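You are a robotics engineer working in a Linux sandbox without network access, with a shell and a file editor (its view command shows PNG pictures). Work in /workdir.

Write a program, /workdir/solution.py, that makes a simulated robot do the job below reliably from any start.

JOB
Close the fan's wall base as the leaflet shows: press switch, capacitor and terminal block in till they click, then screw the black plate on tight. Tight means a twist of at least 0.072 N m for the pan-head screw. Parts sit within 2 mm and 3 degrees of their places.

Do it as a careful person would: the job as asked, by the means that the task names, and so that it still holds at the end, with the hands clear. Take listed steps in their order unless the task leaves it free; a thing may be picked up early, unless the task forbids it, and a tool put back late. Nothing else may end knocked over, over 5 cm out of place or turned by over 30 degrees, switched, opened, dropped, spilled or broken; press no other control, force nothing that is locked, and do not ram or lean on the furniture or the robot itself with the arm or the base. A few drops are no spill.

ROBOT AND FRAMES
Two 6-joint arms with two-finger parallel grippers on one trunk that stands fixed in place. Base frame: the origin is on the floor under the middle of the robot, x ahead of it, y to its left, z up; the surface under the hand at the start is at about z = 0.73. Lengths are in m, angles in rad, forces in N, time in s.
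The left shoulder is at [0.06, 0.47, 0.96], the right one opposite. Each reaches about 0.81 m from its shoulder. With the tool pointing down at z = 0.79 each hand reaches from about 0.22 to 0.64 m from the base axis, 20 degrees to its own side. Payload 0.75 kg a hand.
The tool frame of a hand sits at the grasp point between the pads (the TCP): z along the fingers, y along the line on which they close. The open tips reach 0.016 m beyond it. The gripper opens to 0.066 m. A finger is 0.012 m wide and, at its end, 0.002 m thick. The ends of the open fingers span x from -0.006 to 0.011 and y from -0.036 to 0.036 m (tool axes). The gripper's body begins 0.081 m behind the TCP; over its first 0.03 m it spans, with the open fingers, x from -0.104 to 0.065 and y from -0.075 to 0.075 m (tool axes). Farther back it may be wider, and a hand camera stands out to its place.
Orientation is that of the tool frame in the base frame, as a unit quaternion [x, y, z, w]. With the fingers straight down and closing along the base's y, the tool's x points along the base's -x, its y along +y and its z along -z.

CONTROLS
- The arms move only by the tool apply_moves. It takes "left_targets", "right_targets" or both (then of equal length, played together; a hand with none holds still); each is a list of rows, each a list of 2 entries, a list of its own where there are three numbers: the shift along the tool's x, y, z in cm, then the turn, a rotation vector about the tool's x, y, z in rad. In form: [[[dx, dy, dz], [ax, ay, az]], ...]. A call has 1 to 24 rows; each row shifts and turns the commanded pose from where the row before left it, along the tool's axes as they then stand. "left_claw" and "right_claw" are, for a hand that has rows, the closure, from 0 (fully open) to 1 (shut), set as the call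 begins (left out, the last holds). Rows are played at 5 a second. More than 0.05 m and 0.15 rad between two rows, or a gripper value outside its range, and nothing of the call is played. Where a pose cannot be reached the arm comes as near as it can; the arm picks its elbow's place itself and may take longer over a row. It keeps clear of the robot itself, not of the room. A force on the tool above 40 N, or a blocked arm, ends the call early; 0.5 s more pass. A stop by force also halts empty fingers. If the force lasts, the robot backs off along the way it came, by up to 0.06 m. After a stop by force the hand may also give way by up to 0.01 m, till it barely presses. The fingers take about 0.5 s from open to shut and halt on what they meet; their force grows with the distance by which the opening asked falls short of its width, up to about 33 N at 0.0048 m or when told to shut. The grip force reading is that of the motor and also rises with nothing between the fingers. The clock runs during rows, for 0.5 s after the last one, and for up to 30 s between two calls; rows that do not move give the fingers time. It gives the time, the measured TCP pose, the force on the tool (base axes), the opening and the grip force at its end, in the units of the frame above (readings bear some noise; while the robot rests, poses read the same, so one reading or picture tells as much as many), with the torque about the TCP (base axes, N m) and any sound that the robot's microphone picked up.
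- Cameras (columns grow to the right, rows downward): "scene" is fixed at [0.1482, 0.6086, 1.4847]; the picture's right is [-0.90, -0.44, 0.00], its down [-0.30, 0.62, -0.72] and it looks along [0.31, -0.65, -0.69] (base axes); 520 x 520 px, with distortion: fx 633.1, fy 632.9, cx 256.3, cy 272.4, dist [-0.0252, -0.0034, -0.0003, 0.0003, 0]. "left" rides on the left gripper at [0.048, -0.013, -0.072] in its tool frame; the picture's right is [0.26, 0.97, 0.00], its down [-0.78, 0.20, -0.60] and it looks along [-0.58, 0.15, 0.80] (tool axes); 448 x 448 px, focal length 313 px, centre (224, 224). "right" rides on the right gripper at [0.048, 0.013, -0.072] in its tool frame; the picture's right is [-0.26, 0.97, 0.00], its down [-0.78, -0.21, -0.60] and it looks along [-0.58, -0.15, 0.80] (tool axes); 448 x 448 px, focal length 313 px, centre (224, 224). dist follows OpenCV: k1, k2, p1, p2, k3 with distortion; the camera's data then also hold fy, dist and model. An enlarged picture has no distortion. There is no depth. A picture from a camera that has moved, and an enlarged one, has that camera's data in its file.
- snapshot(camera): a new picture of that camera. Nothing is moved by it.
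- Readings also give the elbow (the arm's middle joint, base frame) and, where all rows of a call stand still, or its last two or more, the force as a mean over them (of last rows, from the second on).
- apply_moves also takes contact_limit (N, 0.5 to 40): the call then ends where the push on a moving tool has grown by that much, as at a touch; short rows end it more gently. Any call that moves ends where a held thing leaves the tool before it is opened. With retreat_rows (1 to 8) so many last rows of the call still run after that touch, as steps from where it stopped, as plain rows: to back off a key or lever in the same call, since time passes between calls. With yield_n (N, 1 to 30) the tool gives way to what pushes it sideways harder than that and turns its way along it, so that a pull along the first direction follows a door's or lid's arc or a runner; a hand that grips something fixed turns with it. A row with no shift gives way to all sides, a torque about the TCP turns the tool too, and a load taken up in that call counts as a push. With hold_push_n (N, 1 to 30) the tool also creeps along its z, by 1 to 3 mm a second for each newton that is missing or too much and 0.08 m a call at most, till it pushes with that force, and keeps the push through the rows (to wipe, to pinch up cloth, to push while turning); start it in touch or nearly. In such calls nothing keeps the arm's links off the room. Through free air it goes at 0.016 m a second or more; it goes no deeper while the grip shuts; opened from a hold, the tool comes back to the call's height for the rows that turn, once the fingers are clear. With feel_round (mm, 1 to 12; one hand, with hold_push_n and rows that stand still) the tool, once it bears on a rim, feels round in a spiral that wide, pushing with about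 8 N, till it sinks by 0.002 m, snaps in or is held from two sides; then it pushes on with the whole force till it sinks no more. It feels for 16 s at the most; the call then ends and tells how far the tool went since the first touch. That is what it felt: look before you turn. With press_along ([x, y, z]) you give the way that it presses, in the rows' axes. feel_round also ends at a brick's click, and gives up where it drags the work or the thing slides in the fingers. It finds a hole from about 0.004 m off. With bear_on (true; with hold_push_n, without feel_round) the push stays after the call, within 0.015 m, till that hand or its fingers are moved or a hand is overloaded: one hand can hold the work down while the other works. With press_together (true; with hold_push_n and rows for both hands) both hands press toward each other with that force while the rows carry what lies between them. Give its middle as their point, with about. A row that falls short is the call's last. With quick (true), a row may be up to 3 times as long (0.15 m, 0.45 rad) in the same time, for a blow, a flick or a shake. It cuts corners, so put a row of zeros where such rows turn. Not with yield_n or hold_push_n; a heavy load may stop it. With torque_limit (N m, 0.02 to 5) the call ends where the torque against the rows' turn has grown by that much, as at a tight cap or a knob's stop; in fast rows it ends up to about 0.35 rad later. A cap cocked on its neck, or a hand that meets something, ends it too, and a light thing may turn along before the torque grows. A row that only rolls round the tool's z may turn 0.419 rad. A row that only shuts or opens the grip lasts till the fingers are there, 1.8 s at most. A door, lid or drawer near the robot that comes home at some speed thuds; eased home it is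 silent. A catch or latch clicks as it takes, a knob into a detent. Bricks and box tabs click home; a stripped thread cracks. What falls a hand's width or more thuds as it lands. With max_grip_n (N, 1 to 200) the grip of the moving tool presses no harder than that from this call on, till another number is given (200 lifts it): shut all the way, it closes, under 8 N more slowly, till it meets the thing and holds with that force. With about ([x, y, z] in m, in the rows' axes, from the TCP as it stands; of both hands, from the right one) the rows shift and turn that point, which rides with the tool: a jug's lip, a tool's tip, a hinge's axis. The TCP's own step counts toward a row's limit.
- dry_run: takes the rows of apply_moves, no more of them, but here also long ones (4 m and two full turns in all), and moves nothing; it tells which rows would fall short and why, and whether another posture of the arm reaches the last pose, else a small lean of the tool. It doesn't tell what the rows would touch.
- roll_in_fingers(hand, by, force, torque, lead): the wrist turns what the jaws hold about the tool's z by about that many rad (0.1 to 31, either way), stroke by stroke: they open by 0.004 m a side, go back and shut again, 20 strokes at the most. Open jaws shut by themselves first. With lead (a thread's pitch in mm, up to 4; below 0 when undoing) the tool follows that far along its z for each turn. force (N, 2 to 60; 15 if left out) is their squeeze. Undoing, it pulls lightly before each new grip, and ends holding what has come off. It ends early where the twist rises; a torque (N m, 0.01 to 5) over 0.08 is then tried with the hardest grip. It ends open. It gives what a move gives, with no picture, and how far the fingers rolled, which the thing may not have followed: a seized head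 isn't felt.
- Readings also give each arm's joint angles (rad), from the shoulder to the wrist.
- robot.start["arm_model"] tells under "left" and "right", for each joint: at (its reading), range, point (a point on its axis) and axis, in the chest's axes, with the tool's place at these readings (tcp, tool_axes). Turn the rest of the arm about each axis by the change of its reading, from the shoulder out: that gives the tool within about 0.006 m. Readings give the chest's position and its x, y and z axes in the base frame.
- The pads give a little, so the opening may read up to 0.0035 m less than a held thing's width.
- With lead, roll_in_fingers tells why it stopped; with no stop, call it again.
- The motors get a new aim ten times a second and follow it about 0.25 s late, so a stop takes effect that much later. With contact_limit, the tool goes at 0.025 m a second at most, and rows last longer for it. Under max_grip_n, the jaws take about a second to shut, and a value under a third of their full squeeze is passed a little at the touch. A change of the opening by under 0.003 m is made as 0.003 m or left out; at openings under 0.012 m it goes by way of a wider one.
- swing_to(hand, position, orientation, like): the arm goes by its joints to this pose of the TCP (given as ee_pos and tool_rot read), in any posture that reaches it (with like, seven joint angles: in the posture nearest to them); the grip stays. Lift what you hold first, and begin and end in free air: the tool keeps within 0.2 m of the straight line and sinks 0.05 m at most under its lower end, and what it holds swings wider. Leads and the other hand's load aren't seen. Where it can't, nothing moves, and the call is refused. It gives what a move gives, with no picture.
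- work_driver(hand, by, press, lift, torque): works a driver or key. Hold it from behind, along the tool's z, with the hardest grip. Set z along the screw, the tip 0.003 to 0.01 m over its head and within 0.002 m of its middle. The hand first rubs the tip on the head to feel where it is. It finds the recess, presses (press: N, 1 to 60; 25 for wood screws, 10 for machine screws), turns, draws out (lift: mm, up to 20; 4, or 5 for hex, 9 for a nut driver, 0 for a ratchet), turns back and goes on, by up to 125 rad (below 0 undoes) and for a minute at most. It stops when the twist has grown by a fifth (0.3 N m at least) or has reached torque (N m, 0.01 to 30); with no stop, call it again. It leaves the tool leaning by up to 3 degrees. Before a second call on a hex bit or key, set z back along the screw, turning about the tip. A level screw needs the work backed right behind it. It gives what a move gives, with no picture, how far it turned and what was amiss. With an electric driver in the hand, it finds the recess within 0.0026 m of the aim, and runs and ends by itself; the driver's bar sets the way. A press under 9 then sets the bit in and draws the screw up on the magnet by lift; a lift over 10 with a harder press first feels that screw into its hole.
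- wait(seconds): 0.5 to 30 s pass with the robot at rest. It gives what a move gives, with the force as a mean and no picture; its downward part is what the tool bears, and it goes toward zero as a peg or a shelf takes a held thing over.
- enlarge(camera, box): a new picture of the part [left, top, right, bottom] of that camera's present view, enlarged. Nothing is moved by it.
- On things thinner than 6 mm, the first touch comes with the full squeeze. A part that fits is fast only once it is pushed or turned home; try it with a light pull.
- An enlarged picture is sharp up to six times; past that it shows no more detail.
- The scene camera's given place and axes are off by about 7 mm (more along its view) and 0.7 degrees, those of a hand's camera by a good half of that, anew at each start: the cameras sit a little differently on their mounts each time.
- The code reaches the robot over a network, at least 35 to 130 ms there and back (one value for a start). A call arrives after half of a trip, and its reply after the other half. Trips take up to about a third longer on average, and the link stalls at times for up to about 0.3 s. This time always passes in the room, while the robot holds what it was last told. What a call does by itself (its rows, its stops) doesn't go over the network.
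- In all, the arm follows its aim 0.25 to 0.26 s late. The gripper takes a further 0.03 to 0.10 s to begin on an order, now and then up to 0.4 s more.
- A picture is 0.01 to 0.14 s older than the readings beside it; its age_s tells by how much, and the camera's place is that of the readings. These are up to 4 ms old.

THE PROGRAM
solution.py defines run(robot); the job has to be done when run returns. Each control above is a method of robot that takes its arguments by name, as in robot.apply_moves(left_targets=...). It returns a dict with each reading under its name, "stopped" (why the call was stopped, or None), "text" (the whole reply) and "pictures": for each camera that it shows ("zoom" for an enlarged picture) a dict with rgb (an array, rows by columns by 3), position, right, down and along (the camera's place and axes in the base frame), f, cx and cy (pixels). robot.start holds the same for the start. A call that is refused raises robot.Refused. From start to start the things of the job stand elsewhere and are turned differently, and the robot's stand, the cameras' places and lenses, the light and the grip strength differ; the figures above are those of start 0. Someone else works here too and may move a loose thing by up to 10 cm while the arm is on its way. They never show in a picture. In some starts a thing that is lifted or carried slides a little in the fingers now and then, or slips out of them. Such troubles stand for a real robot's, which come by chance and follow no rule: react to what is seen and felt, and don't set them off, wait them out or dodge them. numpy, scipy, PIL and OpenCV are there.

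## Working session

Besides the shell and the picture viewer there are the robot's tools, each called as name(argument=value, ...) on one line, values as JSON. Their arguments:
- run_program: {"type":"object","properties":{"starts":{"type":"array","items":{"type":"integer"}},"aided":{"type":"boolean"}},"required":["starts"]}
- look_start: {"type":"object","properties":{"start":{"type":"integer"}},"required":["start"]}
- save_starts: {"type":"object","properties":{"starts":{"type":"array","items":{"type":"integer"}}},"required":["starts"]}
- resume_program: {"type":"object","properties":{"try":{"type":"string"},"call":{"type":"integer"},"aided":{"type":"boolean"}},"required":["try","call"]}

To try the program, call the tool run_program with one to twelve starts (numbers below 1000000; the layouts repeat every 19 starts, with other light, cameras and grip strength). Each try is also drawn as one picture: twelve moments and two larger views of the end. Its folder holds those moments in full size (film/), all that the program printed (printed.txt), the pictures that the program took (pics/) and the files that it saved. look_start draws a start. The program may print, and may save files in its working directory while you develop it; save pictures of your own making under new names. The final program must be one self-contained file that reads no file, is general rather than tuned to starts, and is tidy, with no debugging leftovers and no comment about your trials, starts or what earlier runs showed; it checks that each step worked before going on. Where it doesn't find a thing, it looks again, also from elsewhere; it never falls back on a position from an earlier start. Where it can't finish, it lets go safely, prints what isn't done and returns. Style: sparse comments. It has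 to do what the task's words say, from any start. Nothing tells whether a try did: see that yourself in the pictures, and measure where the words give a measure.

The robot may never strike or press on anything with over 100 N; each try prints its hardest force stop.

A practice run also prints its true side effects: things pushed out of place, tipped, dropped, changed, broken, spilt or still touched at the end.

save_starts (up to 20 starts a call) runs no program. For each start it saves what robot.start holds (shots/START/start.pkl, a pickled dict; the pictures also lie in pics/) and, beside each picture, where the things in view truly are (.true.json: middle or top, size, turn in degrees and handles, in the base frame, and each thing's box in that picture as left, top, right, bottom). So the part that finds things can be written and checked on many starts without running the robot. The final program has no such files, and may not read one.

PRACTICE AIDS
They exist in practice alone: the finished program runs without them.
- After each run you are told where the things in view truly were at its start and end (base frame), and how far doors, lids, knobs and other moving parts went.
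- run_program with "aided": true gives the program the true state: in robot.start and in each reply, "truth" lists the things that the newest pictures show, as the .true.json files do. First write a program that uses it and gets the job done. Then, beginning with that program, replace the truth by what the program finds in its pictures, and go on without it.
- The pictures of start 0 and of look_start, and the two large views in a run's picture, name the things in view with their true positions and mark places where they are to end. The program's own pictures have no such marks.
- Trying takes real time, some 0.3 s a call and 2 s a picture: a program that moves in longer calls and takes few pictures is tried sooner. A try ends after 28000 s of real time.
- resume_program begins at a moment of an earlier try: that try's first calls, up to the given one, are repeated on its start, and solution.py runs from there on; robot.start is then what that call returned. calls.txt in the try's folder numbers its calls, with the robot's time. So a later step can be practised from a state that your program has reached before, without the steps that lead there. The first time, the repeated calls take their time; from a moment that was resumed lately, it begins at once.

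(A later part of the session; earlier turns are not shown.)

```bash
cd /workdir && cat lib/c_vision.py lib/d_things.py lib/d_types.py
```

```text
# Pictures

def sample(image, uv):
    flat = np.asarray(uv, np.float32).reshape(-1, 2)
    grid = np.vstack([flat, np.zeros((512 - len(flat) % 512, 2), np.float32)]).reshape(-1, 512, 2)
    values = cv2.remap(image, grid, None, cv2.INTER_LINEAR, borderMode=cv2.BORDER_REPLICATE)
    return values.reshape((-1,) + image.shape[2:])[:len(flat)].reshape(uv.shape[:-1] + image.shape[2:])


def blur(image, sigma):
    return cv2.GaussianBlur(image, (0, 0), sigma)


def finger_sections(gap, side):
    """Corners of a finger's cross-sections, from its tip to its root, in the tool's frame."""
    sections = ((15.4, -1.2, 8.6, 0, 2.4), (-25, -16, 16.8, 4, 19.8), (-42, -22, 21, 6, 27), (-50, -25, 27, 6.5, 29),
                (-58, -27, 28, 7, 30), (-81, -24, 22, 8, 32))
    return np.array([box((x0, x1), side * (np.array((y0, y1)) + gap / 2 / MM), (z,)) for z, x0, x1, y0, y1 in sections])


TONES = {
    "light": lambda r, g, b, level: (b / level) ** 1.3,
    "dark": lambda r, g, b, level: -((r + g + b) / 3 / level) ** 1.3,
    "grey": lambda r, g, b, level: np.clip(np.log((b + 12) / (r + 12)), -0.45, -0.05) * 2.5,
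    "yellow": lambda r, g, b, level: (r + g - 2.8 * b) / 2 / level,
    "blue": lambda r, g, b, level: (b - r) / level,
    "any": lambda r, g, b, level: np.log(np.dstack([r + 20, b + 20, ((b + 15) / (r + 15)) ** 1.5])) * 0.6,
}


class View:
    """A picture with its camera's pose."""

    def __init__(self, picture, pose, white=1.0):
        self.rgb = picture["rgb"].astype(np.float32) / white
        self.size = len(self.rgb)
        self.f = picture["f"]
        self.centre = np.array([picture["cx"], picture["cy"]]) - 0.5
        self.pose = pose
        self.hidden = np.zeros(self.rgb.shape[:2], np.uint8)
        self.tones = {}

    def tone(self, name):
        if name not in self.tones:
            self.tones[name] = TONES[name](*cv2.split(blur(self.rgb, 0.8)), blur(self.rgb.mean(2), 9) + 15)
        return self.tones[name]

    def detail(self, points):
        """How sharply the picture changes at some points."""
        if "detail" not in self.tones:
            scale = self.scale(points.mean(0)) * MM
            slope = np.gradient(blur(self.tone("any"), 0.2 * scale), axis=(0, 1))
            self.tones["detail"] = blur(np.minimum(np.sqrt(np.square(slope).sum((0, 3))) * scale, 0.5), 0.7 * scale)
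        return sample(self.tones["detail"], self.project(points))

    def local(self, points):
        return (points - self.pose[:3, 3]) @ self.pose[:3, :3]

    def project(self, points):
        v = self.local(points)
        return self.centre + self.f * v[..., :2] / np.maximum(v[..., 2:], 0.004)

    def scale(self, point):
        """Pixels per metre at a point."""
        return self.f / max(self.local(point)[2], 0.01)

    def rays(self, uv):
        v = (np.asarray(uv) - self.centre) / self.f
        return np.concatenate([v, np.ones(v.shape[:-1] + (1,))], -1) @ self.pose[:3, :3].T

    def on_level(self, uv, z):
        rays = self.rays(uv)
        return self.pose[:3, 3] + rays * (z - self.pose[2, 3]) / np.minimum(rays[..., 2:], -1e-3)

    def mask(self, solids, grow=0):
        mask = np.zeros_like(self.hidden)
        for corners in solids:
            uv = np.clip(self.project(corners), -2e4, 2e4)
            cv2.fillConvexPoly(mask, cv2.convexHull(np.round(uv * 8).astype(np.int32)), 1, shift=3)
        if grow >= 1:
            mask = cv2.dilate(mask, cv2.getStructuringElement(cv2.MORPH_ELLIPSE, (2 * int(grow) + 1,) * 2))
        return mask

    def hide_fingers(self, tool, gap, margin):
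        pieces = [carry(tool, s[i:i + 2].reshape(-1, 3))
                  for s in (finger_sections(gap, -1), finger_sections(gap, 1)) for i in range(4)]
        self.hidden = self.mask(pieces, 2 + min(margin * self.f / 0.09, 25))

    def shows(self, uv, border=1):
        inside = (uv.min(-1) >= border) & (uv.max(-1) < self.size - 1 - border)
        u = np.clip(uv, 0, self.size - 1).astype(int)
        return inside & (self.hidden[u[..., 1], u[..., 0]] == 0)

    def find_edges(self, points, tangents, tone, reach):
        """Where, across each edge, the tone rises most toward its left; with normals and strengths."""
        uv = self.project(points)
        along = unit(self.project(points + 1e-4 * tangents) - uv)
        normal = np.c_[along[:, 1], -along[:, 0]]
        steps = np.linspace(-reach - 1, reach + 1, int(min(4 * reach, 40)) + 5)
        across = uv[:, None] + normal[:, None] * steps[:, None]
        profile = sum(sample(self.tone(tone), across + k * along[:, None]) for k in (-1.2, 0, 1.2)) / 3
        spacing = steps[1] - steps[0]
        rise, steps = (profile[:, 2:] - profile[:, :-2]) / (2 * spacing), steps[1:-1]
        rise = norm(rise) if rise.ndim == 3 else rise
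        peaks = (rise[:, 1:-1] >= rise[:, 2:]) & (rise[:, 1:-1] >= rise[:, :-2])
        k = np.argmax(peaks * rise[:, 1:-1] * np.exp(-0.5 * (steps[1:-1] / reach) ** 2), 1) + 1
        i = np.arange(len(k))
        a, b, c = rise[i, k - 1], rise[i, k], rise[i, k + 1]
        offset = steps[k] + spacing * np.clip(0.5 * (a - c) / np.minimum(a - 2 * b + c, -1e-9), -1, 1)
        found = uv + normal * offset[:, None]
        return found, normal, b * peaks[i, k - 1] * self.shows(found)


def fit(edges, views, T, spread, reaches, guess=None, floor=0.025):
    """Fit a model's pose to the edges in some views.

    edges(view, T) lists (tone, points and tangents in the model's frame); spread is the covariance of T, as a twist
    in that frame; reaches are the search widths in m. Gives the pose, its information and the share of edges met.
    """
    first, prior = T, np.linalg.inv(spread)
    T = T if guess is None else guess
    information, share = np.zeros((6, 6)), 0.0
    for reach in reaches:
        matches, total = [], 0
        for view in views:
            for tone, E in edges(view, T):
                E = E[view.shows(view.project(carry(T, E[:, :3])), 3)]
                if len(E):
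                    points = carry(T, E[:, :3])
                    pixels = max(1.5, reach * view.scale(points.mean(0)))
                    found, normal, strength = view.find_edges(points, E[:, 3:] @ T[:3, :3].T, tone, pixels)
                    ok = strength > floor
                    matches.append((view, E[ok, :3], found[ok], normal[ok], pixels))
                    total += len(E)
        if total < 8:
            return T, np.zeros((6, 6)), 0.0
        for _ in range(3):
            information, gradient, met = np.zeros((6, 6)), np.zeros(6), 0
            for view, P, found, normal, pixels in matches:
                v = view.local(carry(T, P))
                miss = ((view.centre + view.f * v[:, :2] / v[:, 2:] - found) * normal).sum(1)
                pull = np.c_[normal, -(normal * v[:, :2]).sum(1) / v[:, 2]] * view.f / v[:, 2:]
                pull = pull @ view.pose[:3, :3].T @ T[:3, :3]
                J = np.c_[pull, np.cross(P, pull)]
                weight = 1 / (1 + (3 * miss / pixels) ** 2) ** 1.5 / (0.5 * pixels) ** 2
                information += J.T @ (J * weight[:, None])
                gradient += J.T @ (miss * weight)
                met += (abs(miss) < 0.6 * pixels).sum()
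            T = T @ from_twist(-np.linalg.solve(information + prior, gradient + prior @ twist(inv(first) @ T)))
        share = met / total
    return T, information, share


def spread_of(shift, turn):
    return np.diag(np.r_[np.ones(3) * shift, np.ones(3) * turn] ** 2)


def spread_along(T, axes, sigmas):
    """The spread of a pose, given along the axes of another frame."""
    R = block_diag(*[T[:3, :3].T @ axes[:3, :3]] * 2)
    return R @ np.diag(sigmas) ** 2 @ R.T


def finger_edges(gap):
    edges = []
    for side in (-1, 1):
        corners = np.array([(16.8, 19.7, -25), (8.8, 2.9, 14.2), (7.6, -0.1, 15.35), (-0.2, -0.1, 15.4),
                            (-1.85, 0.1, 13.6), (-23.2, 6.13, -45)])
        corners = (corners + Y * gap / 2 / MM) * (1, side, 1)
        E = np.vstack([line(corners[0], corners[1], 24), line(corners[2], corners[3], 12), line(corners[4], corners[5], 36)])
        edges.append(E if side > 0 else reverse(E))
    return np.vstack(edges)


def match_fingers(view, edges):
    """The shift of the tool under which its fingers' outline lies best on a view's edges."""
    tone = blur(view.tone("dark"), 1.5)
    steps = np.arange(-9, 9.1, 0.9) * MM
    shifts = np.array(list(itertools.product(steps, repeat=3)))
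    uv = view.project(edges[::2, :3] + shifts[:, None])
    along = unit(view.project(edges[::2, :3] + 1e-4 * edges[::2, 3:]) - view.project(edges[::2, :3]))
    normal = 2 * np.c_[along[:, 1], -along[:, 0]]
    rise = np.clip(sample(tone, uv + normal) - sample(tone, uv - normal), -0.3, 0.3)
    return frame(shifts[np.argmax((rise * view.shows(uv)).sum(1))])


def silhouette(view, T, solids, spacing=5):
    """Each convex solid's share of the outline of their union, as edges in the model's frame."""
    hulls = []
    for corners in solids:
        uv = view.project(carry(T, corners))
        order = cv2.convexHull(uv.astype(np.float32), clockwise=True, returnPoints=False)[:, 0]
        hulls.append((corners[order], uv[order]))
    edges = []
    for i, (corners, uv) in enumerate(hulls):
        run = np.r_[0, np.cumsum(norm(np.roll(uv, -1, 0) - uv))]
        at = np.arange(spacing / 2, min(run[-1], 4000), spacing)
        k = np.searchsorted(run, at) - 1
        side = (np.roll(corners, -1, 0) - corners)[k]
        points = corners[k] + side * ((at - run[k]) / (run[k + 1] - run[k]))[:, None]
        seen, keep = view.project(carry(T, points)), np.ones(len(at), bool)
        for _, other in hulls[:i] + hulls[i + 1:]:
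            along = unit(np.roll(other, -1, 0) - other)
            keep &= ((seen[:, None] - other) * np.c_[along[:, 1], -along[:, 0]]).sum(-1).min(1) < -1
        edges.append(np.c_[points, unit(side)][keep])
    return edges


def overhead(view, centre, half, pitch):
    """Pixels of a view under a level square grid: rows run along y, columns along x."""
    steps = np.arange(-half, half + pitch / 2, pitch)
    points = np.stack(np.broadcast_arrays(steps[None], steps[:, None], 0.0), -1) + centre
    return points, view.project(points)


def match_level(view, solids, tone, poses, top, window, pitch=2 * MM):
    """Slide each pose level through a window; gives the one whose outline lies best on edges, and its score."""
    best, half, n = (0.0, poses[0]), window + 0.17, int(window / pitch)
    for z in {round(T[2, 3], 4) for T in poses}:
        centre = np.r_[poses[0][:2, 3], z + top]
        points, uv = overhead(view, centre, half, pitch)
        image = blur(sample(view.tone(tone), uv), 1.2)
        seen = cv2.erode(view.shows(uv).astype(np.uint8), np.ones((5, 5)))
        slope = np.stack(np.gradient(image)[::-1], -1) * seen[..., None]
        slope /= norm(slope)[..., None] + 0.04
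        for T in (T for T in poses if round(T[2, 3], 4) == z):
            E = np.vstack(silhouette(view, T, solids, 8 * MM * view.scale(centre)))
            a, b = (view.on_level(view.project(carry(T, E[:, :3] + k * E[:, 3:])), centre[2]) for k in (0, MM))
            cells = np.clip(np.round((a - points[0, 0])[:, :2] / pitch), n, len(image) - n - 1).astype(int)
            inward = unit(np.cross(Z, b - a))[:, :2].astype(np.float32)
            score = sum(slope[v - n:v + n + 1, u - n:u + n + 1] @ w for (u, v), w in zip(cells, inward)) / len(E)
            v, u = np.unravel_index(score.argmax(), score.shape)
            if score.max() > best[0]:
                best = score.max(), moved(T, np.array([u - n, v - n, 0]) * pitch)
    return best[1], best[0]


def edge_maps(view, tone, centre, pitch, half):
    """How plainly the tone rises in each of 16 directions, on a grid of pixels round a point."""
    step = pitch * view.scale(centre)
    uv = view.project(centre) + step * np.dstack(np.meshgrid(*[np.arange(-half, half + 1)] * 2))
    image = np.atleast_3d(sample(blur(view.tone(tone), 0.6 * step), uv))
    slope = np.stack(np.gradient(image, axis=(0, 1))[::-1], -1)
    size, seen = np.sqrt((slope ** 2).sum((2, 3))), cv2.erode(view.shows(uv).astype(np.uint8), np.ones((3, 3)))
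    maps = []
    for a in np.arange(16) * np.pi / 8:
        rise = slope @ heading(a)[:2]
        rise = norm(rise) if image.shape[2] > 1 else np.maximum(rise[..., 0], 0)
        plain = np.where(seen, (rise / (size + 1e-6)) ** 6 * size / (size + 0.05), 0.3)
        maps.append(blur(plain.astype(np.float32), 0.7))
    return maps


def match(views, edges, poses, size, window, pitch):
    """Shift each pose through a window; gives the scores and the poses that lie best on the views' edges, best first."""
    centre, n = poses[0][:3, 3], int(norm(np.array(window)) / pitch) + 1
    half = n + int(size / pitch)
    shifts = np.stack(np.meshgrid(*[np.arange(-w, w + 1e-6, 1.5 * pitch) for w in window]), -1).reshape(-1, 3)
    totals = np.zeros((len(poses), len(shifts)), np.float32)
    for view in views:
        maps, origin, step = {}, view.project(centre), pitch * view.scale(centre)
        column, row = np.clip(np.round((view.project(centre + shifts) - origin) / step) + n, 0, 2 * n).astype(int).T
        for T, total in zip(poses, totals):
            score, count = np.zeros((2 * n + 1,) * 2, np.float32), 0
            for tone, E in edges(view, T):
                if tone not in maps:
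                    maps[tone] = edge_maps(view, tone, centre, pitch, half)
                a, b = (view.project(carry(T, E[:, :3] + k * E[:, 3:])) for k in (0, 1e-4))
                ways = np.round(np.arctan2(a[:, 0] - b[:, 0], b[:, 1] - a[:, 1]) * 8 / np.pi).astype(int)
                for (u, v), way in zip(np.clip(np.round((a - origin) / step) + half, n, 2 * half - n).astype(int), ways):
                    score += maps[tone][way % 16][v - n:v + n + 1, u - n:u + n + 1]
                count += len(E)
            total += cv2.dilate(score, np.ones((3, 3)))[row, column] / (count + 4) / len(views)
    best = [(total.max(), moved(T, shifts[total.argmax()])) for T, total in zip(poses, totals)]
    return sorted(best, key=lambda item: -item[0])


def blobs(view, tone, sigma, floor, covered):
    """Pixels where a tone stands out from its surroundings, the strongest first."""
    image, seen = view.tone(tone), (1 - (view.hidden | covered)).astype(np.float32)
    near, far = (blur(image * seen, s) / (blur(seen, s) + 0.01) for s in (sigma, 2.5 * sigma))
    response = (near - far) * (blur(seen, sigma) > 0.7)
    v, u = np.nonzero((response > floor) & (response == cv2.dilate(response, np.ones((int(3 * sigma) | 1,) * 2))))
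    log("blobs", tone, np.sort(response[v, u])[::-1][:8])  # dbg
    return np.c_[u, v][np.argsort(-response[v, u])]
# The things of the job. The housing's frame lies on the table under the middle of its rim, y toward the wide end.

RIM, BOSS_TOP, SEAT_FLOOR = 62, 57, 30
BOSSES = ((-43, 92), (43, 92), (-22, -98), (22, -98))


def pear(inset, z, n=1):
    """Edges along the housing's outline, inset by some mm."""
    wide, narrow = np.array([0, 60.5, z]), np.array([0, -84.5, z])
    slant = np.arcsin(24 / 145)
    right, left, R, r = heading(-slant), heading(np.pi + slant), 68 - inset, 44 - inset
    return np.vstack([arc(wide, R, 30 * n, -slant, np.pi + slant), line(wide + R * left, narrow + r * left, 18 * n),
                      arc(narrow, r, 18 * n, np.pi + slant, 2 * np.pi - slant),
                      line(narrow + r * right, wide + R * right, 18 * n)])


SHELL = np.vstack([pear(0, RIM)[:, :3], pear(2, 19)[:, :3]])


def open_housing_edges(filled):
    edges = [pear(0, RIM, 2)]
    for x, y in BOSSES:
        edges += [arc(np.array([x, y, BOSS_TOP]), 6.5, 16), reverse(arc(np.array([x, y, BOSS_TOP]), 4, 14))]
    for y, offset in ((60.5, 11.5), (6, 12.5), (-48, 14.5))[filled:]:
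        edges += [reverse(oblong(0, y + side * offset, SEAT_FLOOR, 3, 3, 3)) for side in (-1, 1)]
    return np.vstack(edges)


def find_shell(view, expected, spread, unsure):
    """A rough pose of the housing from its outline."""
    turns = np.arange(-2.5, 2.6, 0.25 if spread[5, 5] > 0.01 else 0.5) * min(np.sqrt(spread[5, 5]), 0.15)
    lifts = np.arange(-2, 3) * min(np.sqrt(spread[2, 2]), 0.012)
    guess = expected
    for window in (min(3 * unsure + 0.01, 0.2), 0.012):
        poses = [flat_frame(*guess[:2, 3], yaw_of(expected) + a, TABLE + z) for a in turns for z in lifts]
        guess, _ = match_level(view, [SHELL], "grey", poses, RIM * MM, window)
    return fit(lambda v, T: [("grey", *silhouette(v, T, [SHELL]))], [view], expected, spread, np.array([7, 5, 3]) * MM, guess)[0]


BOARD_TOP, STRIP_TOP, STAND_TOP = 9, 19, 29
PLANK = box((-95, 95), (-445, 415), (0, BOARD_TOP))
STRIP = box((-18, 8), (182.5, 327.5), (BOARD_TOP, STRIP_TOP))
STAND = box((42, 68), (177, 203), (BOARD_TOP, STAND_TOP))
STAND_HOLE = np.array([55, 190, STAND_TOP])


def board_edges(view, T):
    """The board's upper edges that face away from the camera, and the holes in its fixtures."""
    rim = oblong(0, -15, BOARD_TOP, 95, 430, 70)
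    rim = rim[(np.cross(Z, rim[:, 3:]) * (carry(inv(T), view.pose[:3, 3]) - rim[:, :3])).sum(1) > 0]
    holes = [arc(np.array([-5, 195 + 40 * i, STRIP_TOP]), 2.6, 10) for i in range(4)] + [arc(STAND_HOLE, 3.9, 12)]
    return [("light", rim[abs(rim[:, 1]) > 0.15]), ("dark", np.vstack(holes))]


DRIVER = [box((-66, -58), (186, 290), (14, 24)), box((-79, -45), (286, 395), (BOARD_TOP, 40))]
FIXTURES = [PLANK, STRIP, STAND, *DRIVER, box((-86, -38), (330, 370), (15,)), box((-11, 11), (128, 142), (39,)),
            *(drum(13, (39,), side * x, y) for side in (-1, 1) for x, y in ((72, 60), (46, -103)))]
INSIDE = [pear(0, 24)[:, :3], box((-14, 14), (-150, -128), (55,)), *(drum(6.5, (BOSS_TOP,), *boss) for boss in BOSSES),
          box((-21, 21), (39, 82), (38,)), box((-12, 12), (-72, 28), (38,))]


PLATE_TOP = 60
HANGER = box((-15, 15), (-15, 35), (PLATE_TOP, 75))
LID = [np.vstack([pear(3.5, z)[:, :3] for z in (BOSS_TOP, PLATE_TOP)]), HANGER]
LID_EDGES = [("dark", pear(3.5, PLATE_TOP, 2)), ("light", oblong(0, 80, 60.3, 15, 28, 12))]
CLOSED_EDGES = [("light", pear(0, RIM, 2)), ("dark", pear(3.1, RIM - 1.2, 2)), LID_EDGES[1]]
BITE = 1.5 * MM


def turn(v):
    return frame(R=rot(v))


def grips_round(axis, width, spots):
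    """Tool poses that close along an axis with the fingertips at the spots, from all sides; each with its width."""
    across = np.roll(axis, 1)
    return [(frame(spot, rot(axis * a) @ np.c_[np.cross(way * axis, across), way * axis, across]) @ frame(BITE * Z - TIP), width)
            for spot in spots for way in (1, -1) for a in np.arange(0, 360, 5) * DEG]


class Kind:
    """A sort of small thing. Its frame lies in its middle, z up as it is fitted, y along the housing."""

    def __init__(self, name, solids, tones, pitch, blob):
        self.name, self.solids, self.tones, self.pitch, self.blob = name, solids, tones, pitch, blob
        self.corners = np.vstack(solids)
        self.size = norm(self.corners).max()

    def set_grips(self, grips):
        self.grips, self.widths = (np.array(column) for column in zip(*grips))
        self.fitting = abs(self.grips[:, 2, 1]) < 0.5

    def edges(self, view, T, spacing=1.5):
        return list(zip(self.tones, silhouette(view, T, self.solids, spacing * self.pitch * view.scale(T[:3, 3]))))

    def refine(self, views, T, spread=spread_of(2 * MM, 0.15), widest=None, sunk=0.0):
        """Fit a pose to the views, but for what lies below the level that the thing is sunk in."""
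        def edges(view, T):
            return [(tone, E[carry(T, E[:, :3])[:, 2] > sunk]) for tone, E in self.edges(view, T)]

        return fit(edges, views, T, spread, np.geomspace(widest or 3 * self.pitch, 0.8 * self.pitch, 7))

    def search_in_fingers(self, views, T, tool, spread):
        """The pose of a held thing that may have slid or turned between the pads, and how well it fits."""
        pivot = moved(tool, tool[:3, :3] @ TIP)
        poses = [pivot @ turn(Y * a) @ inv(pivot) @ T for a in np.array([0, *np.outer(range(7, 60, 7), (1, -1)).ravel()]) * DEG]
        ranked = match(views, self.rough, poses, 1.6 * self.size, np.full(3, 5 * MM), self.pitch)
        T, _, share = max((self.refine(views, pose, spread) for _, pose in ranked[:3]), key=lambda result: result[2])
        return T, share

    def search(self, views, centre, window):
        """The best pose near a place, and how well it meets the views' edges."""
        poses = [moved(T, centre) for T in self.attitudes]
        ranked = match(views, self.rough, poses, 1.15 * self.reach, window, self.pitch)
        fits = [self.refine(views, self.right_way_up(views, T)[0]) for _, T in ranked[:5]]
        T, _, share = max(fits, key=lambda result: result[2])
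        return T, share, ranked[0][0]


class Part(Kind):
    plain, give = 0.25, 0.0

    def __init__(self, name, half, tone, solids, marks, seat, turns=2, clasps=(0, 1, 2)):
        super().__init__(name, solids, [tone] * len(solids), MM, (tone, 7 * MM, 0.1))
        self.half, self.marks = np.array(half) * MM, marks
        self.body, self.reach = box(*[(-h, h) for h in half]), norm(self.half)
        self.seat = frame(np.array([0, seat, SEAT_FLOOR + half[2]]) * MM)
        self.spins = [turn(Z * 2 * np.pi * i / turns) for i in range(turns)]
        sides = [turn(X * np.pi / 2), turn(Y * np.pi / 2)][:4 // turns]
        leans = [np.eye(4)] + [turn(heading(a) * tilt) for tilt in (0.3, 0.6) for a in np.arange(0, 6.2, 0.3 / tilt)]
        self.attitudes = [turn(Z * yaw) @ lean @ rest for rest in [np.eye(4), *sides] for lean in leans
                          for yaw in np.arange(0, 180, 9) * DEG]
        self.rests = [(T, T) for T in sides + [np.eye(4)] * (turns == 2)]
        self.set_grips([grip for i in clasps for grip in grips_round(np.eye(3)[i], 2 * self.half[i], self.spots(i))])

    def spots(self, axis):
        room = np.clip(self.half - 6 * MM, 0, 6 * MM) * (np.arange(3) != axis)
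        return np.unique(np.vstack([np.diag(room), -np.diag(room), 0 * room]), axis=0)

    def at_rest(self, T):
        k = abs(T[2, :3]).argmax()
        return np.eye(3)[k] * np.sign(T[2, k])

    def body_in(self, view, T):
        """Above 1 where the inside of its outline has its colour."""
        inside = view.mask([carry(T, 0.8 * self.body)]) > view.hidden
        r, g, b = np.median(view.rgb[inside], axis=0) + 5 if inside.sum() > 20 else (1, 1, 0.6)
        return {"dark": b / r / 0.66 * min(1, 150 / g), "yellow": g / b / 1.7, "blue": b / r / 1.2}[self.tones[0]]

    def rough(self, view, T):
        return [(self.tones[0], *silhouette(view, T, [self.body], 3 * MM * view.scale(T[:3, 3])))]

    def right_way_up(self, views, T):
        """Of a pose and its upturned twin, the one whose marks show more detail; and by how much."""
        scores = []
        for pose in (T, T @ turn(X * np.pi)):
            score = 0.0
            for view in views:
                eye = carry(inv(pose), view.pose[:3, 3])
                for normal, points in self.marks:
                    facing, places = unit(eye - points.mean(0)) @ normal, carry(pose, points)
                    if facing > 0.3:
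                        score += facing * np.mean((view.detail(places) - 0.08) * view.shows(view.project(places)))
            scores.append(score)
        return (T if scores[0] > scores[1] else T @ turn(X * np.pi)), abs(scores[0] - scores[1])


class Screw(Kind):
    plain, give = 0.3, 2 * MM

    def __init__(self):
        head = np.vstack([drum(4.5, (3.8, 6.4)), drum(3.4, (8,))])
        super().__init__("screw", [head, np.vstack([drum(2.35, (3.8, -7.2)), drum(1.75, (-8.2,))])], ["any"] * 2, 0.45 * MM,
                         ("light", 2.2 * MM, 0.04))
        self.reach = self.size
        self.spins = [turn(Z * a) for a in np.arange(0, 360, 15) * DEG]
        self.attitudes = [turn(Z * yaw) @ turn(X * tilt) for tilt in np.array([10, 30, 48, 63, 78, 93, 108, 124, 145, 175]) * DEG
                          for yaw in np.arange(0, 2 * np.pi, 9 * DEG / np.sin(tilt))]
        self.rests = [(turn(X * tilt * DEG), turn(X * 78 * DEG)) for tilt in (78, 100, 120)]
        self.set_grips(grips_round(X, 9 * MM, [Z * 5 * MM]) + grips_round(Z, 16 * MM, [0 * Z]))

    def at_rest(self, T):
        return -Z if T[2, 2] < -0.9 else unit(T[2, :3] * (1, 1, 0)) * np.sin(78 * DEG) + Z * np.cos(78 * DEG)

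    def body_in(self, view, T):
        """Above 1 where the inside of its outline glitters."""
        points = carry(T, np.outer(np.arange(-6, 7), Z * MM))
        return np.percentile(view.detail(points) * view.shows(view.project(points)), 30) / 0.17

    def rough(self, view, T):
        return self.edges(view, T, 3)

    def right_way_up(self, views, T):
        """The pose, spun so that its x lies level."""
        return T @ turn(Z * np.arctan2(-T[2, 0], T[2, 1])), np.inf


def on_both_faces(x, ys, zs):
    return [(side * X, box((side * x,), ys, zs)) for side in (-1, 1)]


SWITCH = Part("switch", (16.8, 16.8, 9.8), "dark",
              [box((-16.8, 16.8), (-16.8, 16.8), (-9.8, 9.8)), drum(12, (9.8, 13)), drum(3, (-9.8, -27.5), n=12)],
              [(Z, drum(12.5, (11,), n=16)), *((heading(a), drum(3, (-19, -23, -27), n=4)) for a in np.arange(4) * np.pi / 2)],
              60.5, turns=4, clasps=(0, 1))
SWITCH.tones[2], SWITCH.blob = "any", ("grey", 7 * MM, 0.1)
CAPACITOR = Part("capacitor", (6.9, 17.9, 11.9), "yellow", [box((-6.9, 6.9), (-17.9, 17.9), (-11.9, 11.9))],
                 on_both_faces(7, range(-13, 14, 2), (5.5, 7.5)), 6)
TERMINAL = Part("terminal block", (8, 20, 11), "blue",
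                [box((-8, 8), (-20, 20), (-11, 6)), *(box((-8, 8), (y - 1, y + 1), (6, 11)) for y in (-19, -6.3, 6.3, 19))],
                [(Z, box((-3, 0, 3), range(-16, 17, 2), (8,))), *on_both_faces(8, range(-16, 17, 2), (6, 7.5))], -48)
SCREW = Screw()
PARTS = SWITCH, CAPACITOR, TERMINAL


class Thing:
    def __init__(self, kind, pose):
        self.kind, self.pose = kind, pose

    @property
    def place(self):
        return self.pose[:3, 3]

    def solids(self):
        return [carry(self.pose, corners) for corners in self.kind.solids]
```

```bash
cd /workdir && cat lib/e_world.py lib/z_dev.py tmp/dv.py tmp/full.py mk.py; cat tmp/x46.py
```

```text
# What stands in the way

def hull_points(corners, spacing):
    """Points on the faces of a box."""
    low, high = corners.min(0), corners.max(0)
    grid = np.array(list(itertools.product(*(np.linspace(a, b, 2 + int((b - a) / spacing)) for a, b in zip(low, high)))))
    return grid[(np.isclose(grid, low) | np.isclose(grid, high)).any(1)]


def finger_points(gap):
    """Points on the fingers' ends, and on the rest of them."""
    ends, rest = [], []
    for side in (-1, 1):
        sections = finger_sections(gap, side)
        rings = np.concatenate([sections, (sections[:, [0, 1, 3, 2]] + sections[:, [1, 3, 2, 0]]) / 2], 1)
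        ends += list(np.linspace(rings[0], rings[1], 12))
        rest += list(rings[1:]) + list((rings[1:-1] + rings[2:]) / 2)
    return np.vstack(ends), np.vstack(rest)


GRIPPER = (box((-27, 20), (-75, 75), (-81, -112)), box((-104, -58), (-32, 32), (-90, -135)),
           box((40, 64), (-24, 24), (-70, -92)))
BODY = np.vstack([hull_points(corners, 0.016) for corners in GRIPPER])
BULK = np.vstack([*GRIPPER, box((4,), (-25, 25), (10, -35))])


class World:
    """A map of heights over the table."""

    ORIGIN, CELLS = np.array([0.0, -0.8]), (1600, 1000)

    def __init__(self):
        self.heights = np.full(self.CELLS, TABLE, np.float32)
        self.add(box((0, 185), (-600, 600), (855,)))
        self.finish()

    def copy(self):
        twin = World.__new__(World)
        twin.heights = self.heights.copy()
        return twin

    def cells(self, points):
        return (points[..., :2] - self.ORIGIN) / MM

    def add(self, corners, wall=0):
        """Raise the map to the top of a convex solid, or of a wall of some mm along its outline."""
        uv = self.cells(corners)
        low = np.clip(uv.min(0) - wall - 2, 0, None).astype(int)
        patch = self.heights[low[1]:max(int(uv[:, 1].max()) + wall + 3, 0), low[0]:max(int(uv[:, 0].max()) + wall + 3, 0)]
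        if patch.size:
            mask, hull = np.zeros(patch.shape, np.uint8), cv2.convexHull(np.round((uv - low) * 8).astype(np.int32))
            if wall:
                cv2.polylines(mask, [hull], True, 1, wall - 1, shift=3)
            else:
                cv2.fillConvexPoly(mask, hull, 1, shift=3)
            patch[mask > 0] = np.maximum(patch[mask > 0], corners[:, 2].max())

    def finish(self):
        self.near, self.wide = (cv2.dilate(self.heights, np.ones((n, n), np.uint8)) for n in (3, 13))
        return self

    def level(self, points, heights=None):
        uv = np.clip(self.cells(points) + 0.5, 0, np.array(self.CELLS[::-1]) - 1).astype(int)
        return (self.heights if heights is None else heights)[uv[..., 1], uv[..., 0]]

    def above(self, points, wide=False):
        return points[..., 2] - self.level(points, self.wide if wide else self.near)

    def rooms(self, tools, gap):
        """The height over the map of the fingers' ends, and of the rest of the gripper, at these poses."""
        ends, rest = finger_points(gap)
        return self.above(carry(tools, ends)).min(1), self.above(carry(tools, np.vstack([rest, BODY])), True).min(1)

    def room(self, tools, gap):
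        ends, rest = self.rooms(tools, gap)
        return np.minimum(ends, rest - 4 * MM)

    def hides(self, point, sights):
        """Which sights to a point the map blocks."""
        return (self.above(point - sights[:, None] * np.arange(24, 120, 3)[:, None] * MM, True) < 0).any(1)
import os, pickle, sys, time
np.set_printoptions(suppress=True, linewidth=200, precision=2)
LOGF = [None]
def log(*a):
    print(*[round(float(x), 3) if isinstance(x, (float, np.floating)) else x for x in a], file=LOGF[0] or sys.stdout, flush=True)
def overlay(view, points=(), k=1.5, im=None, col=(255, 0, 0)):
    if im is None: im = cv2.resize(np.clip(view.rgb, 0, 255).astype(np.uint8), None, fx=k, fy=k, interpolation=cv2.INTER_CUBIC)
    if len(points):
        for u, v in (view.project(points) + .5) * k - .5:
            if 0 <= u < im.shape[1] - 1 and 0 <= v < im.shape[0] - 1: cv2.circle(im, (int(u * 8), int(v * 8)), 9, col, -1, cv2.LINE_AA, 3)
    return im
def sheet(name, ims, cols=4):
    ims = list(ims)
    while len(ims) % cols: ims.append(ims[0] * 0)
    cv2.imwrite(name, np.vstack([np.hstack(ims[i:i + cols]) for i in range(0, len(ims), cols)])[..., ::-1])
KEPT = []; TRUTH = {}
def keep(rig, s, tag, **more):
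    KEPT.append(dict(tag=tag, side=s.arm.side, q=s.q, gap=s.gap, tool=s.tool, places=rig.places.copy(), mount=s.arm.mount, errors=s.arm.errors,
        views=[dict(rgb=np.clip(v.rgb * s.arm.white + .5, 0, 255).astype(np.uint8), f=v.f, cx=v.centre[0] + .5, cy=v.centre[1] + .5, pose=v.pose) for v in s.views], truth=SPY[0].truth if SPY[0] else None, white=s.arm.white, **more))
SPY = [None]
class Spy:
    """Wraps the robot: counts calls, remembers the truth, logs sounds and stops."""
    def __init__(self, robot):
        self.robot, self.start, self.Refused, self.n, self.truth, self.time = robot, robot.start, robot.Refused, 0, robot.start.get('truth'), 0; SPY[0] = self
    def __getattr__(self, name):
        def call(**k):
            self.n += 1; r = getattr(self.robot, name)(**k)
            if r.get('truth'): self.truth = r['truth']
            self.time = r.get('time', self.time); self.last = r
            extra = [l for l in r['text'].splitlines() if l.strip() and not l.startswith(('left_', 'right_', 'time', 'chest', 'truth', 'left joints', 'right joints')) and name not in ('snapshot', 'enlarge')]
            extra = [l for l in extra if not l.startswith('stops so far')]
            if extra and VERBOSE[0]: log('  [%d %s t=%.0f]' % (self.n, name, self.time), ' / '.join(extra)[:400])
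            return r
        return call
VERBOSE = [True]
def save(job, name):
    import io
    class P(pickle.Pickler):
        def persistent_id(self, o):
            if isinstance(o, Spy): return 'robot'
            if isinstance(o, World): return 'world'
            if isinstance(o, Kind): return o.name
            if isinstance(o, View): return 'view'
            if isinstance(o, type) and o.__name__ in globals() and o is globals()[o.__name__] and o.__module__ not in ('numpy', 'builtins'): return 'class ' + o.__name__
    f = io.BytesIO(); P(f).dump(job); open(name + '.ck', 'wb').write(f.getvalue()); log('checkpoint', name, 'call', SPY[0].n, 'time', SPY[0].time)
def restore(robot):
    import io, base64
    class U(pickle.Unpickler):
        def persistent_load(self, k):
            if k.startswith('class '): return globals()[k[6:]]
            return {'robot': robot, 'world': None, 'view': None, **{o.name: o for o in globals().values() if isinstance(o, Kind)}}[k]
    job = U(io.BytesIO(base64.b64decode(STATE))).load()
    for shot, *_ in job.rig.sightings: shot.views = []
    job.rig.stale = False
    job.bench.chart(); return job
def keep_view(view, tag, points=(), **more):
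    KEPT.append(dict(tag=tag, views=[dict(rgb=np.clip(view.rgb + .5, 0, 255).astype(np.uint8), f=view.f, cx=view.centre[0] + .5, cy=view.centre[1] + .5, pose=view.pose)], points=points, white=1.0, call=SPY[0].n if SPY[0] else 0, **more))
def screw_truth(pose):
    T = [t for t in SPY[0].truth or [] if t['name'] == 'pan-head screw' and norm(np.array(t['centre']) - pose[:3, 3]) < .025]
    return [(t['centre'][2], t['yaw'], t['tilt']) for t in T]
def near_truth(pose):
    T = [(norm(np.array(t['centre']) - pose[:3, 3]), t) for t in (SPY[0].truth if SPY[0] else None) or [] if any(k in t['name'] for k in ('head screw', 'switch', 'capac', 'terminal'))]
    if not T: return ''
    d, t = min(T, key=lambda a: a[0])
    return '<%s %.0fmm tilt %d>' % (t['name'].split()[-1], d / MM, t['tilt']) if d < .025 else '<nothing>'
IMS=[]
def peek(rig,P,tag,r=0.02,move=None,arm=None,d=(0.17,0.21,0.25,0.3)):
    arm=arm or rig.right
    if move is not None:
        for dist in d:
            try: rig.look(arm,P,dist,side=move); break
            except Trouble: pass
    s=Shot(rig,arm); v=s.zoom(P,r); keep(rig,s,tag)
    im=overlay(v,k=1); im=(255*(im/255.)**.7).astype(np.uint8); cv2.putText(im,tag,(5,20),0,.7,(255,0,0),2); IMS.append(im); return s
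def truth(rig,near=None):
    for t in SPY[0].truth or []:
        if 'screw' in str(t.get('name')) and 'driver' not in str(t.get('name')): log('   truth',t)
def run(robot):
    LOGF[0]=open('out.txt','w'); robot=Spy(robot); job=restore(robot) if STATE else Job(robot)
    try: main(robot,job,job.rig)
    except Exception:
        import traceback; log(traceback.format_exc())
    finally:
        if IMS: sheet('sheet.png',IMS,3 if len(IMS)<10 else 4)
        pickle.dump(KEPT,open('log.pkl','wb')); log('end',robot.n,robot.time)
UNTIL = None
def brief():
    T = SPY[0].truth or []
    return '; '.join('%s %s y%d t%d' % (t['name'].split()[-1], np.round(np.array(t.get('centre', t.get('top', (0, 0, 0)))) * 1000).astype(int).tolist(), t.get('yaw', 0), t.get('tilt', 0)) for t in T if any(k in t['name'] for k in ('head screw', 'switch', 'capac', 'terminal', 'plate', 'housing', 'base')))
def main(robot, job, rig):
    VERBOSE[0] = True
    first = getattr(job, 'step_no', 0)
    for i, (name, step, looker) in enumerate(job.steps()):
        if i < first: continue
        t0 = time.process_time()
        log('=== STEP', i, name, 'call', robot.n, 'time', robot.time)
        ok = job.attempt(name, step, looker)
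        log('=== DONE' if ok else '=== FAILED', i, name, 'cpu %.0f' % (time.process_time() - t0), brief())
        if not ok: break
        job.step_no = i + 1
        save(job, 's%02d' % (i + 1))
        pickle.dump(KEPT, open('log%02d.pkl' % i, 'wb')); KEPT.clear()
        if UNTIL is not None and i >= UNTIL: return
    job.attempt("clearing the hands", job.regroup, None)
    log('twists', job.screws.twists)
"""mk.py [--final] [extra files]: concatenates lib/[a-y]_*.py (+extras) into solution.py (or OUT=...)"""
import sys,glob,re,os
args=sys.argv[1:]; final='--final' in args; args=[a for a in args if a!='--final']
ck=[a for a in args if a.endswith('.ck')]; args=[a for a in args if a not in ck]
files=sorted(glob.glob('/workdir/lib/[a-y]_*.py'))+([] if final else ['/workdir/lib/z_dev.py'])+args
out='\n'.join(open(f).read().rstrip('\n')+'\n\n' for f in files)
import base64
if not final: out+='STATE=%r\n'%(base64.b64encode(open(ck[0],'rb').read()) if ck else None)
if final: out=''.join(l for l in out.splitlines(True) if not l.rstrip().endswith('# dbg'))
open(os.environ.get('OUT','/workdir/solution.py'),'w').write(out.rstrip('\n')+'\n')
def main(robot, job, rig):
    S = job.screws; boss = (-22, -98)
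    arm, pose, floor, middle, sweep = S.straddle(boss)
    state = dict(pose=pose)
    def note(tag, r, look=False):
        pose = state['pose']; extra = ''
        if look:
            f = S.find_head(arm, pose)
            if f: extra = 'head h %.1f' % ((f[0][2, 3] + HEAD_TOP - HEAD_HEIGHT - floor) / MM), (f[0][:2, 3] - pose[:2, 3]) * 1000
        log('   ', tag, (carry(arm.pose(), Z * TIP[2]) - np.r_[pose[:2, 3], floor]) * 1000, 'q', np.round((arm.q - state['q'])[:5] * 1000), 'F', r['right_contact_force'], 'gap %.1f' % (arm.gap / MM), *extra)
    def stroke(tag, centre, length, dz, x=0.7, push=0):
        S.roll(arm, centre - length / 2, ROUND_HEAD)
        found = S.find_head(arm, state['pose'])
        if found: state['pose'] = found[0]
        pose = state['pose']; height = pose[2, 3] + HEAD_TOP - HEAD_HEIGHT - floor
        log(tag, 'dz', dz, screw_truth(pose), 'h %.1f' % (height / MM))
        rig.settle(arm, np.r_[pose[:2, 3], floor + height + dz * MM], np.array([x * MM, 0, TIP[2]]), height=1.2)
        state['q'] = arm.q.copy(); c = arm.aim(arm.q, np.zeros(6))
        note('relaxed', rig.play({arm: [c]}, rest=2))
        note('shut   ', rig.play({arm: [c]}, gap=0.0, rest=3), True)
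        if push: c = arm.bearing(arm.q, -Z * push, Z * TIP[2])
        for k in (1, 2, 3):
            note('roll %d ' % k, rig.play({arm: [c, np.r_[c[:5], arm.sign * (centre - length / 2 + length * k / 3)]]}, rest=2), k == 3)
            c = arm.command
    stroke('long', 0, 2 * WRIST, 0.3, push=2.5)
    stroke('long', 0, 2 * WRIST, 0.3)
    stroke('long', 0, 2 * WRIST, -0.7)
    stroke('long', 0, 2 * WRIST, 0.3)
    stroke('long', 0, 2 * WRIST, 0.6, push=2.5)
    stroke('short', middle, 1.4, -0.5)
    stroke('short', middle, 1.4, 0.5)
    stroke('short', middle, 1.4, -0.3, x=3.5)
    save(job, 'near'); job.mem = None
    pickle.dump((state['pose'], floor, middle), open('mem.pkl', 'wb'))
```

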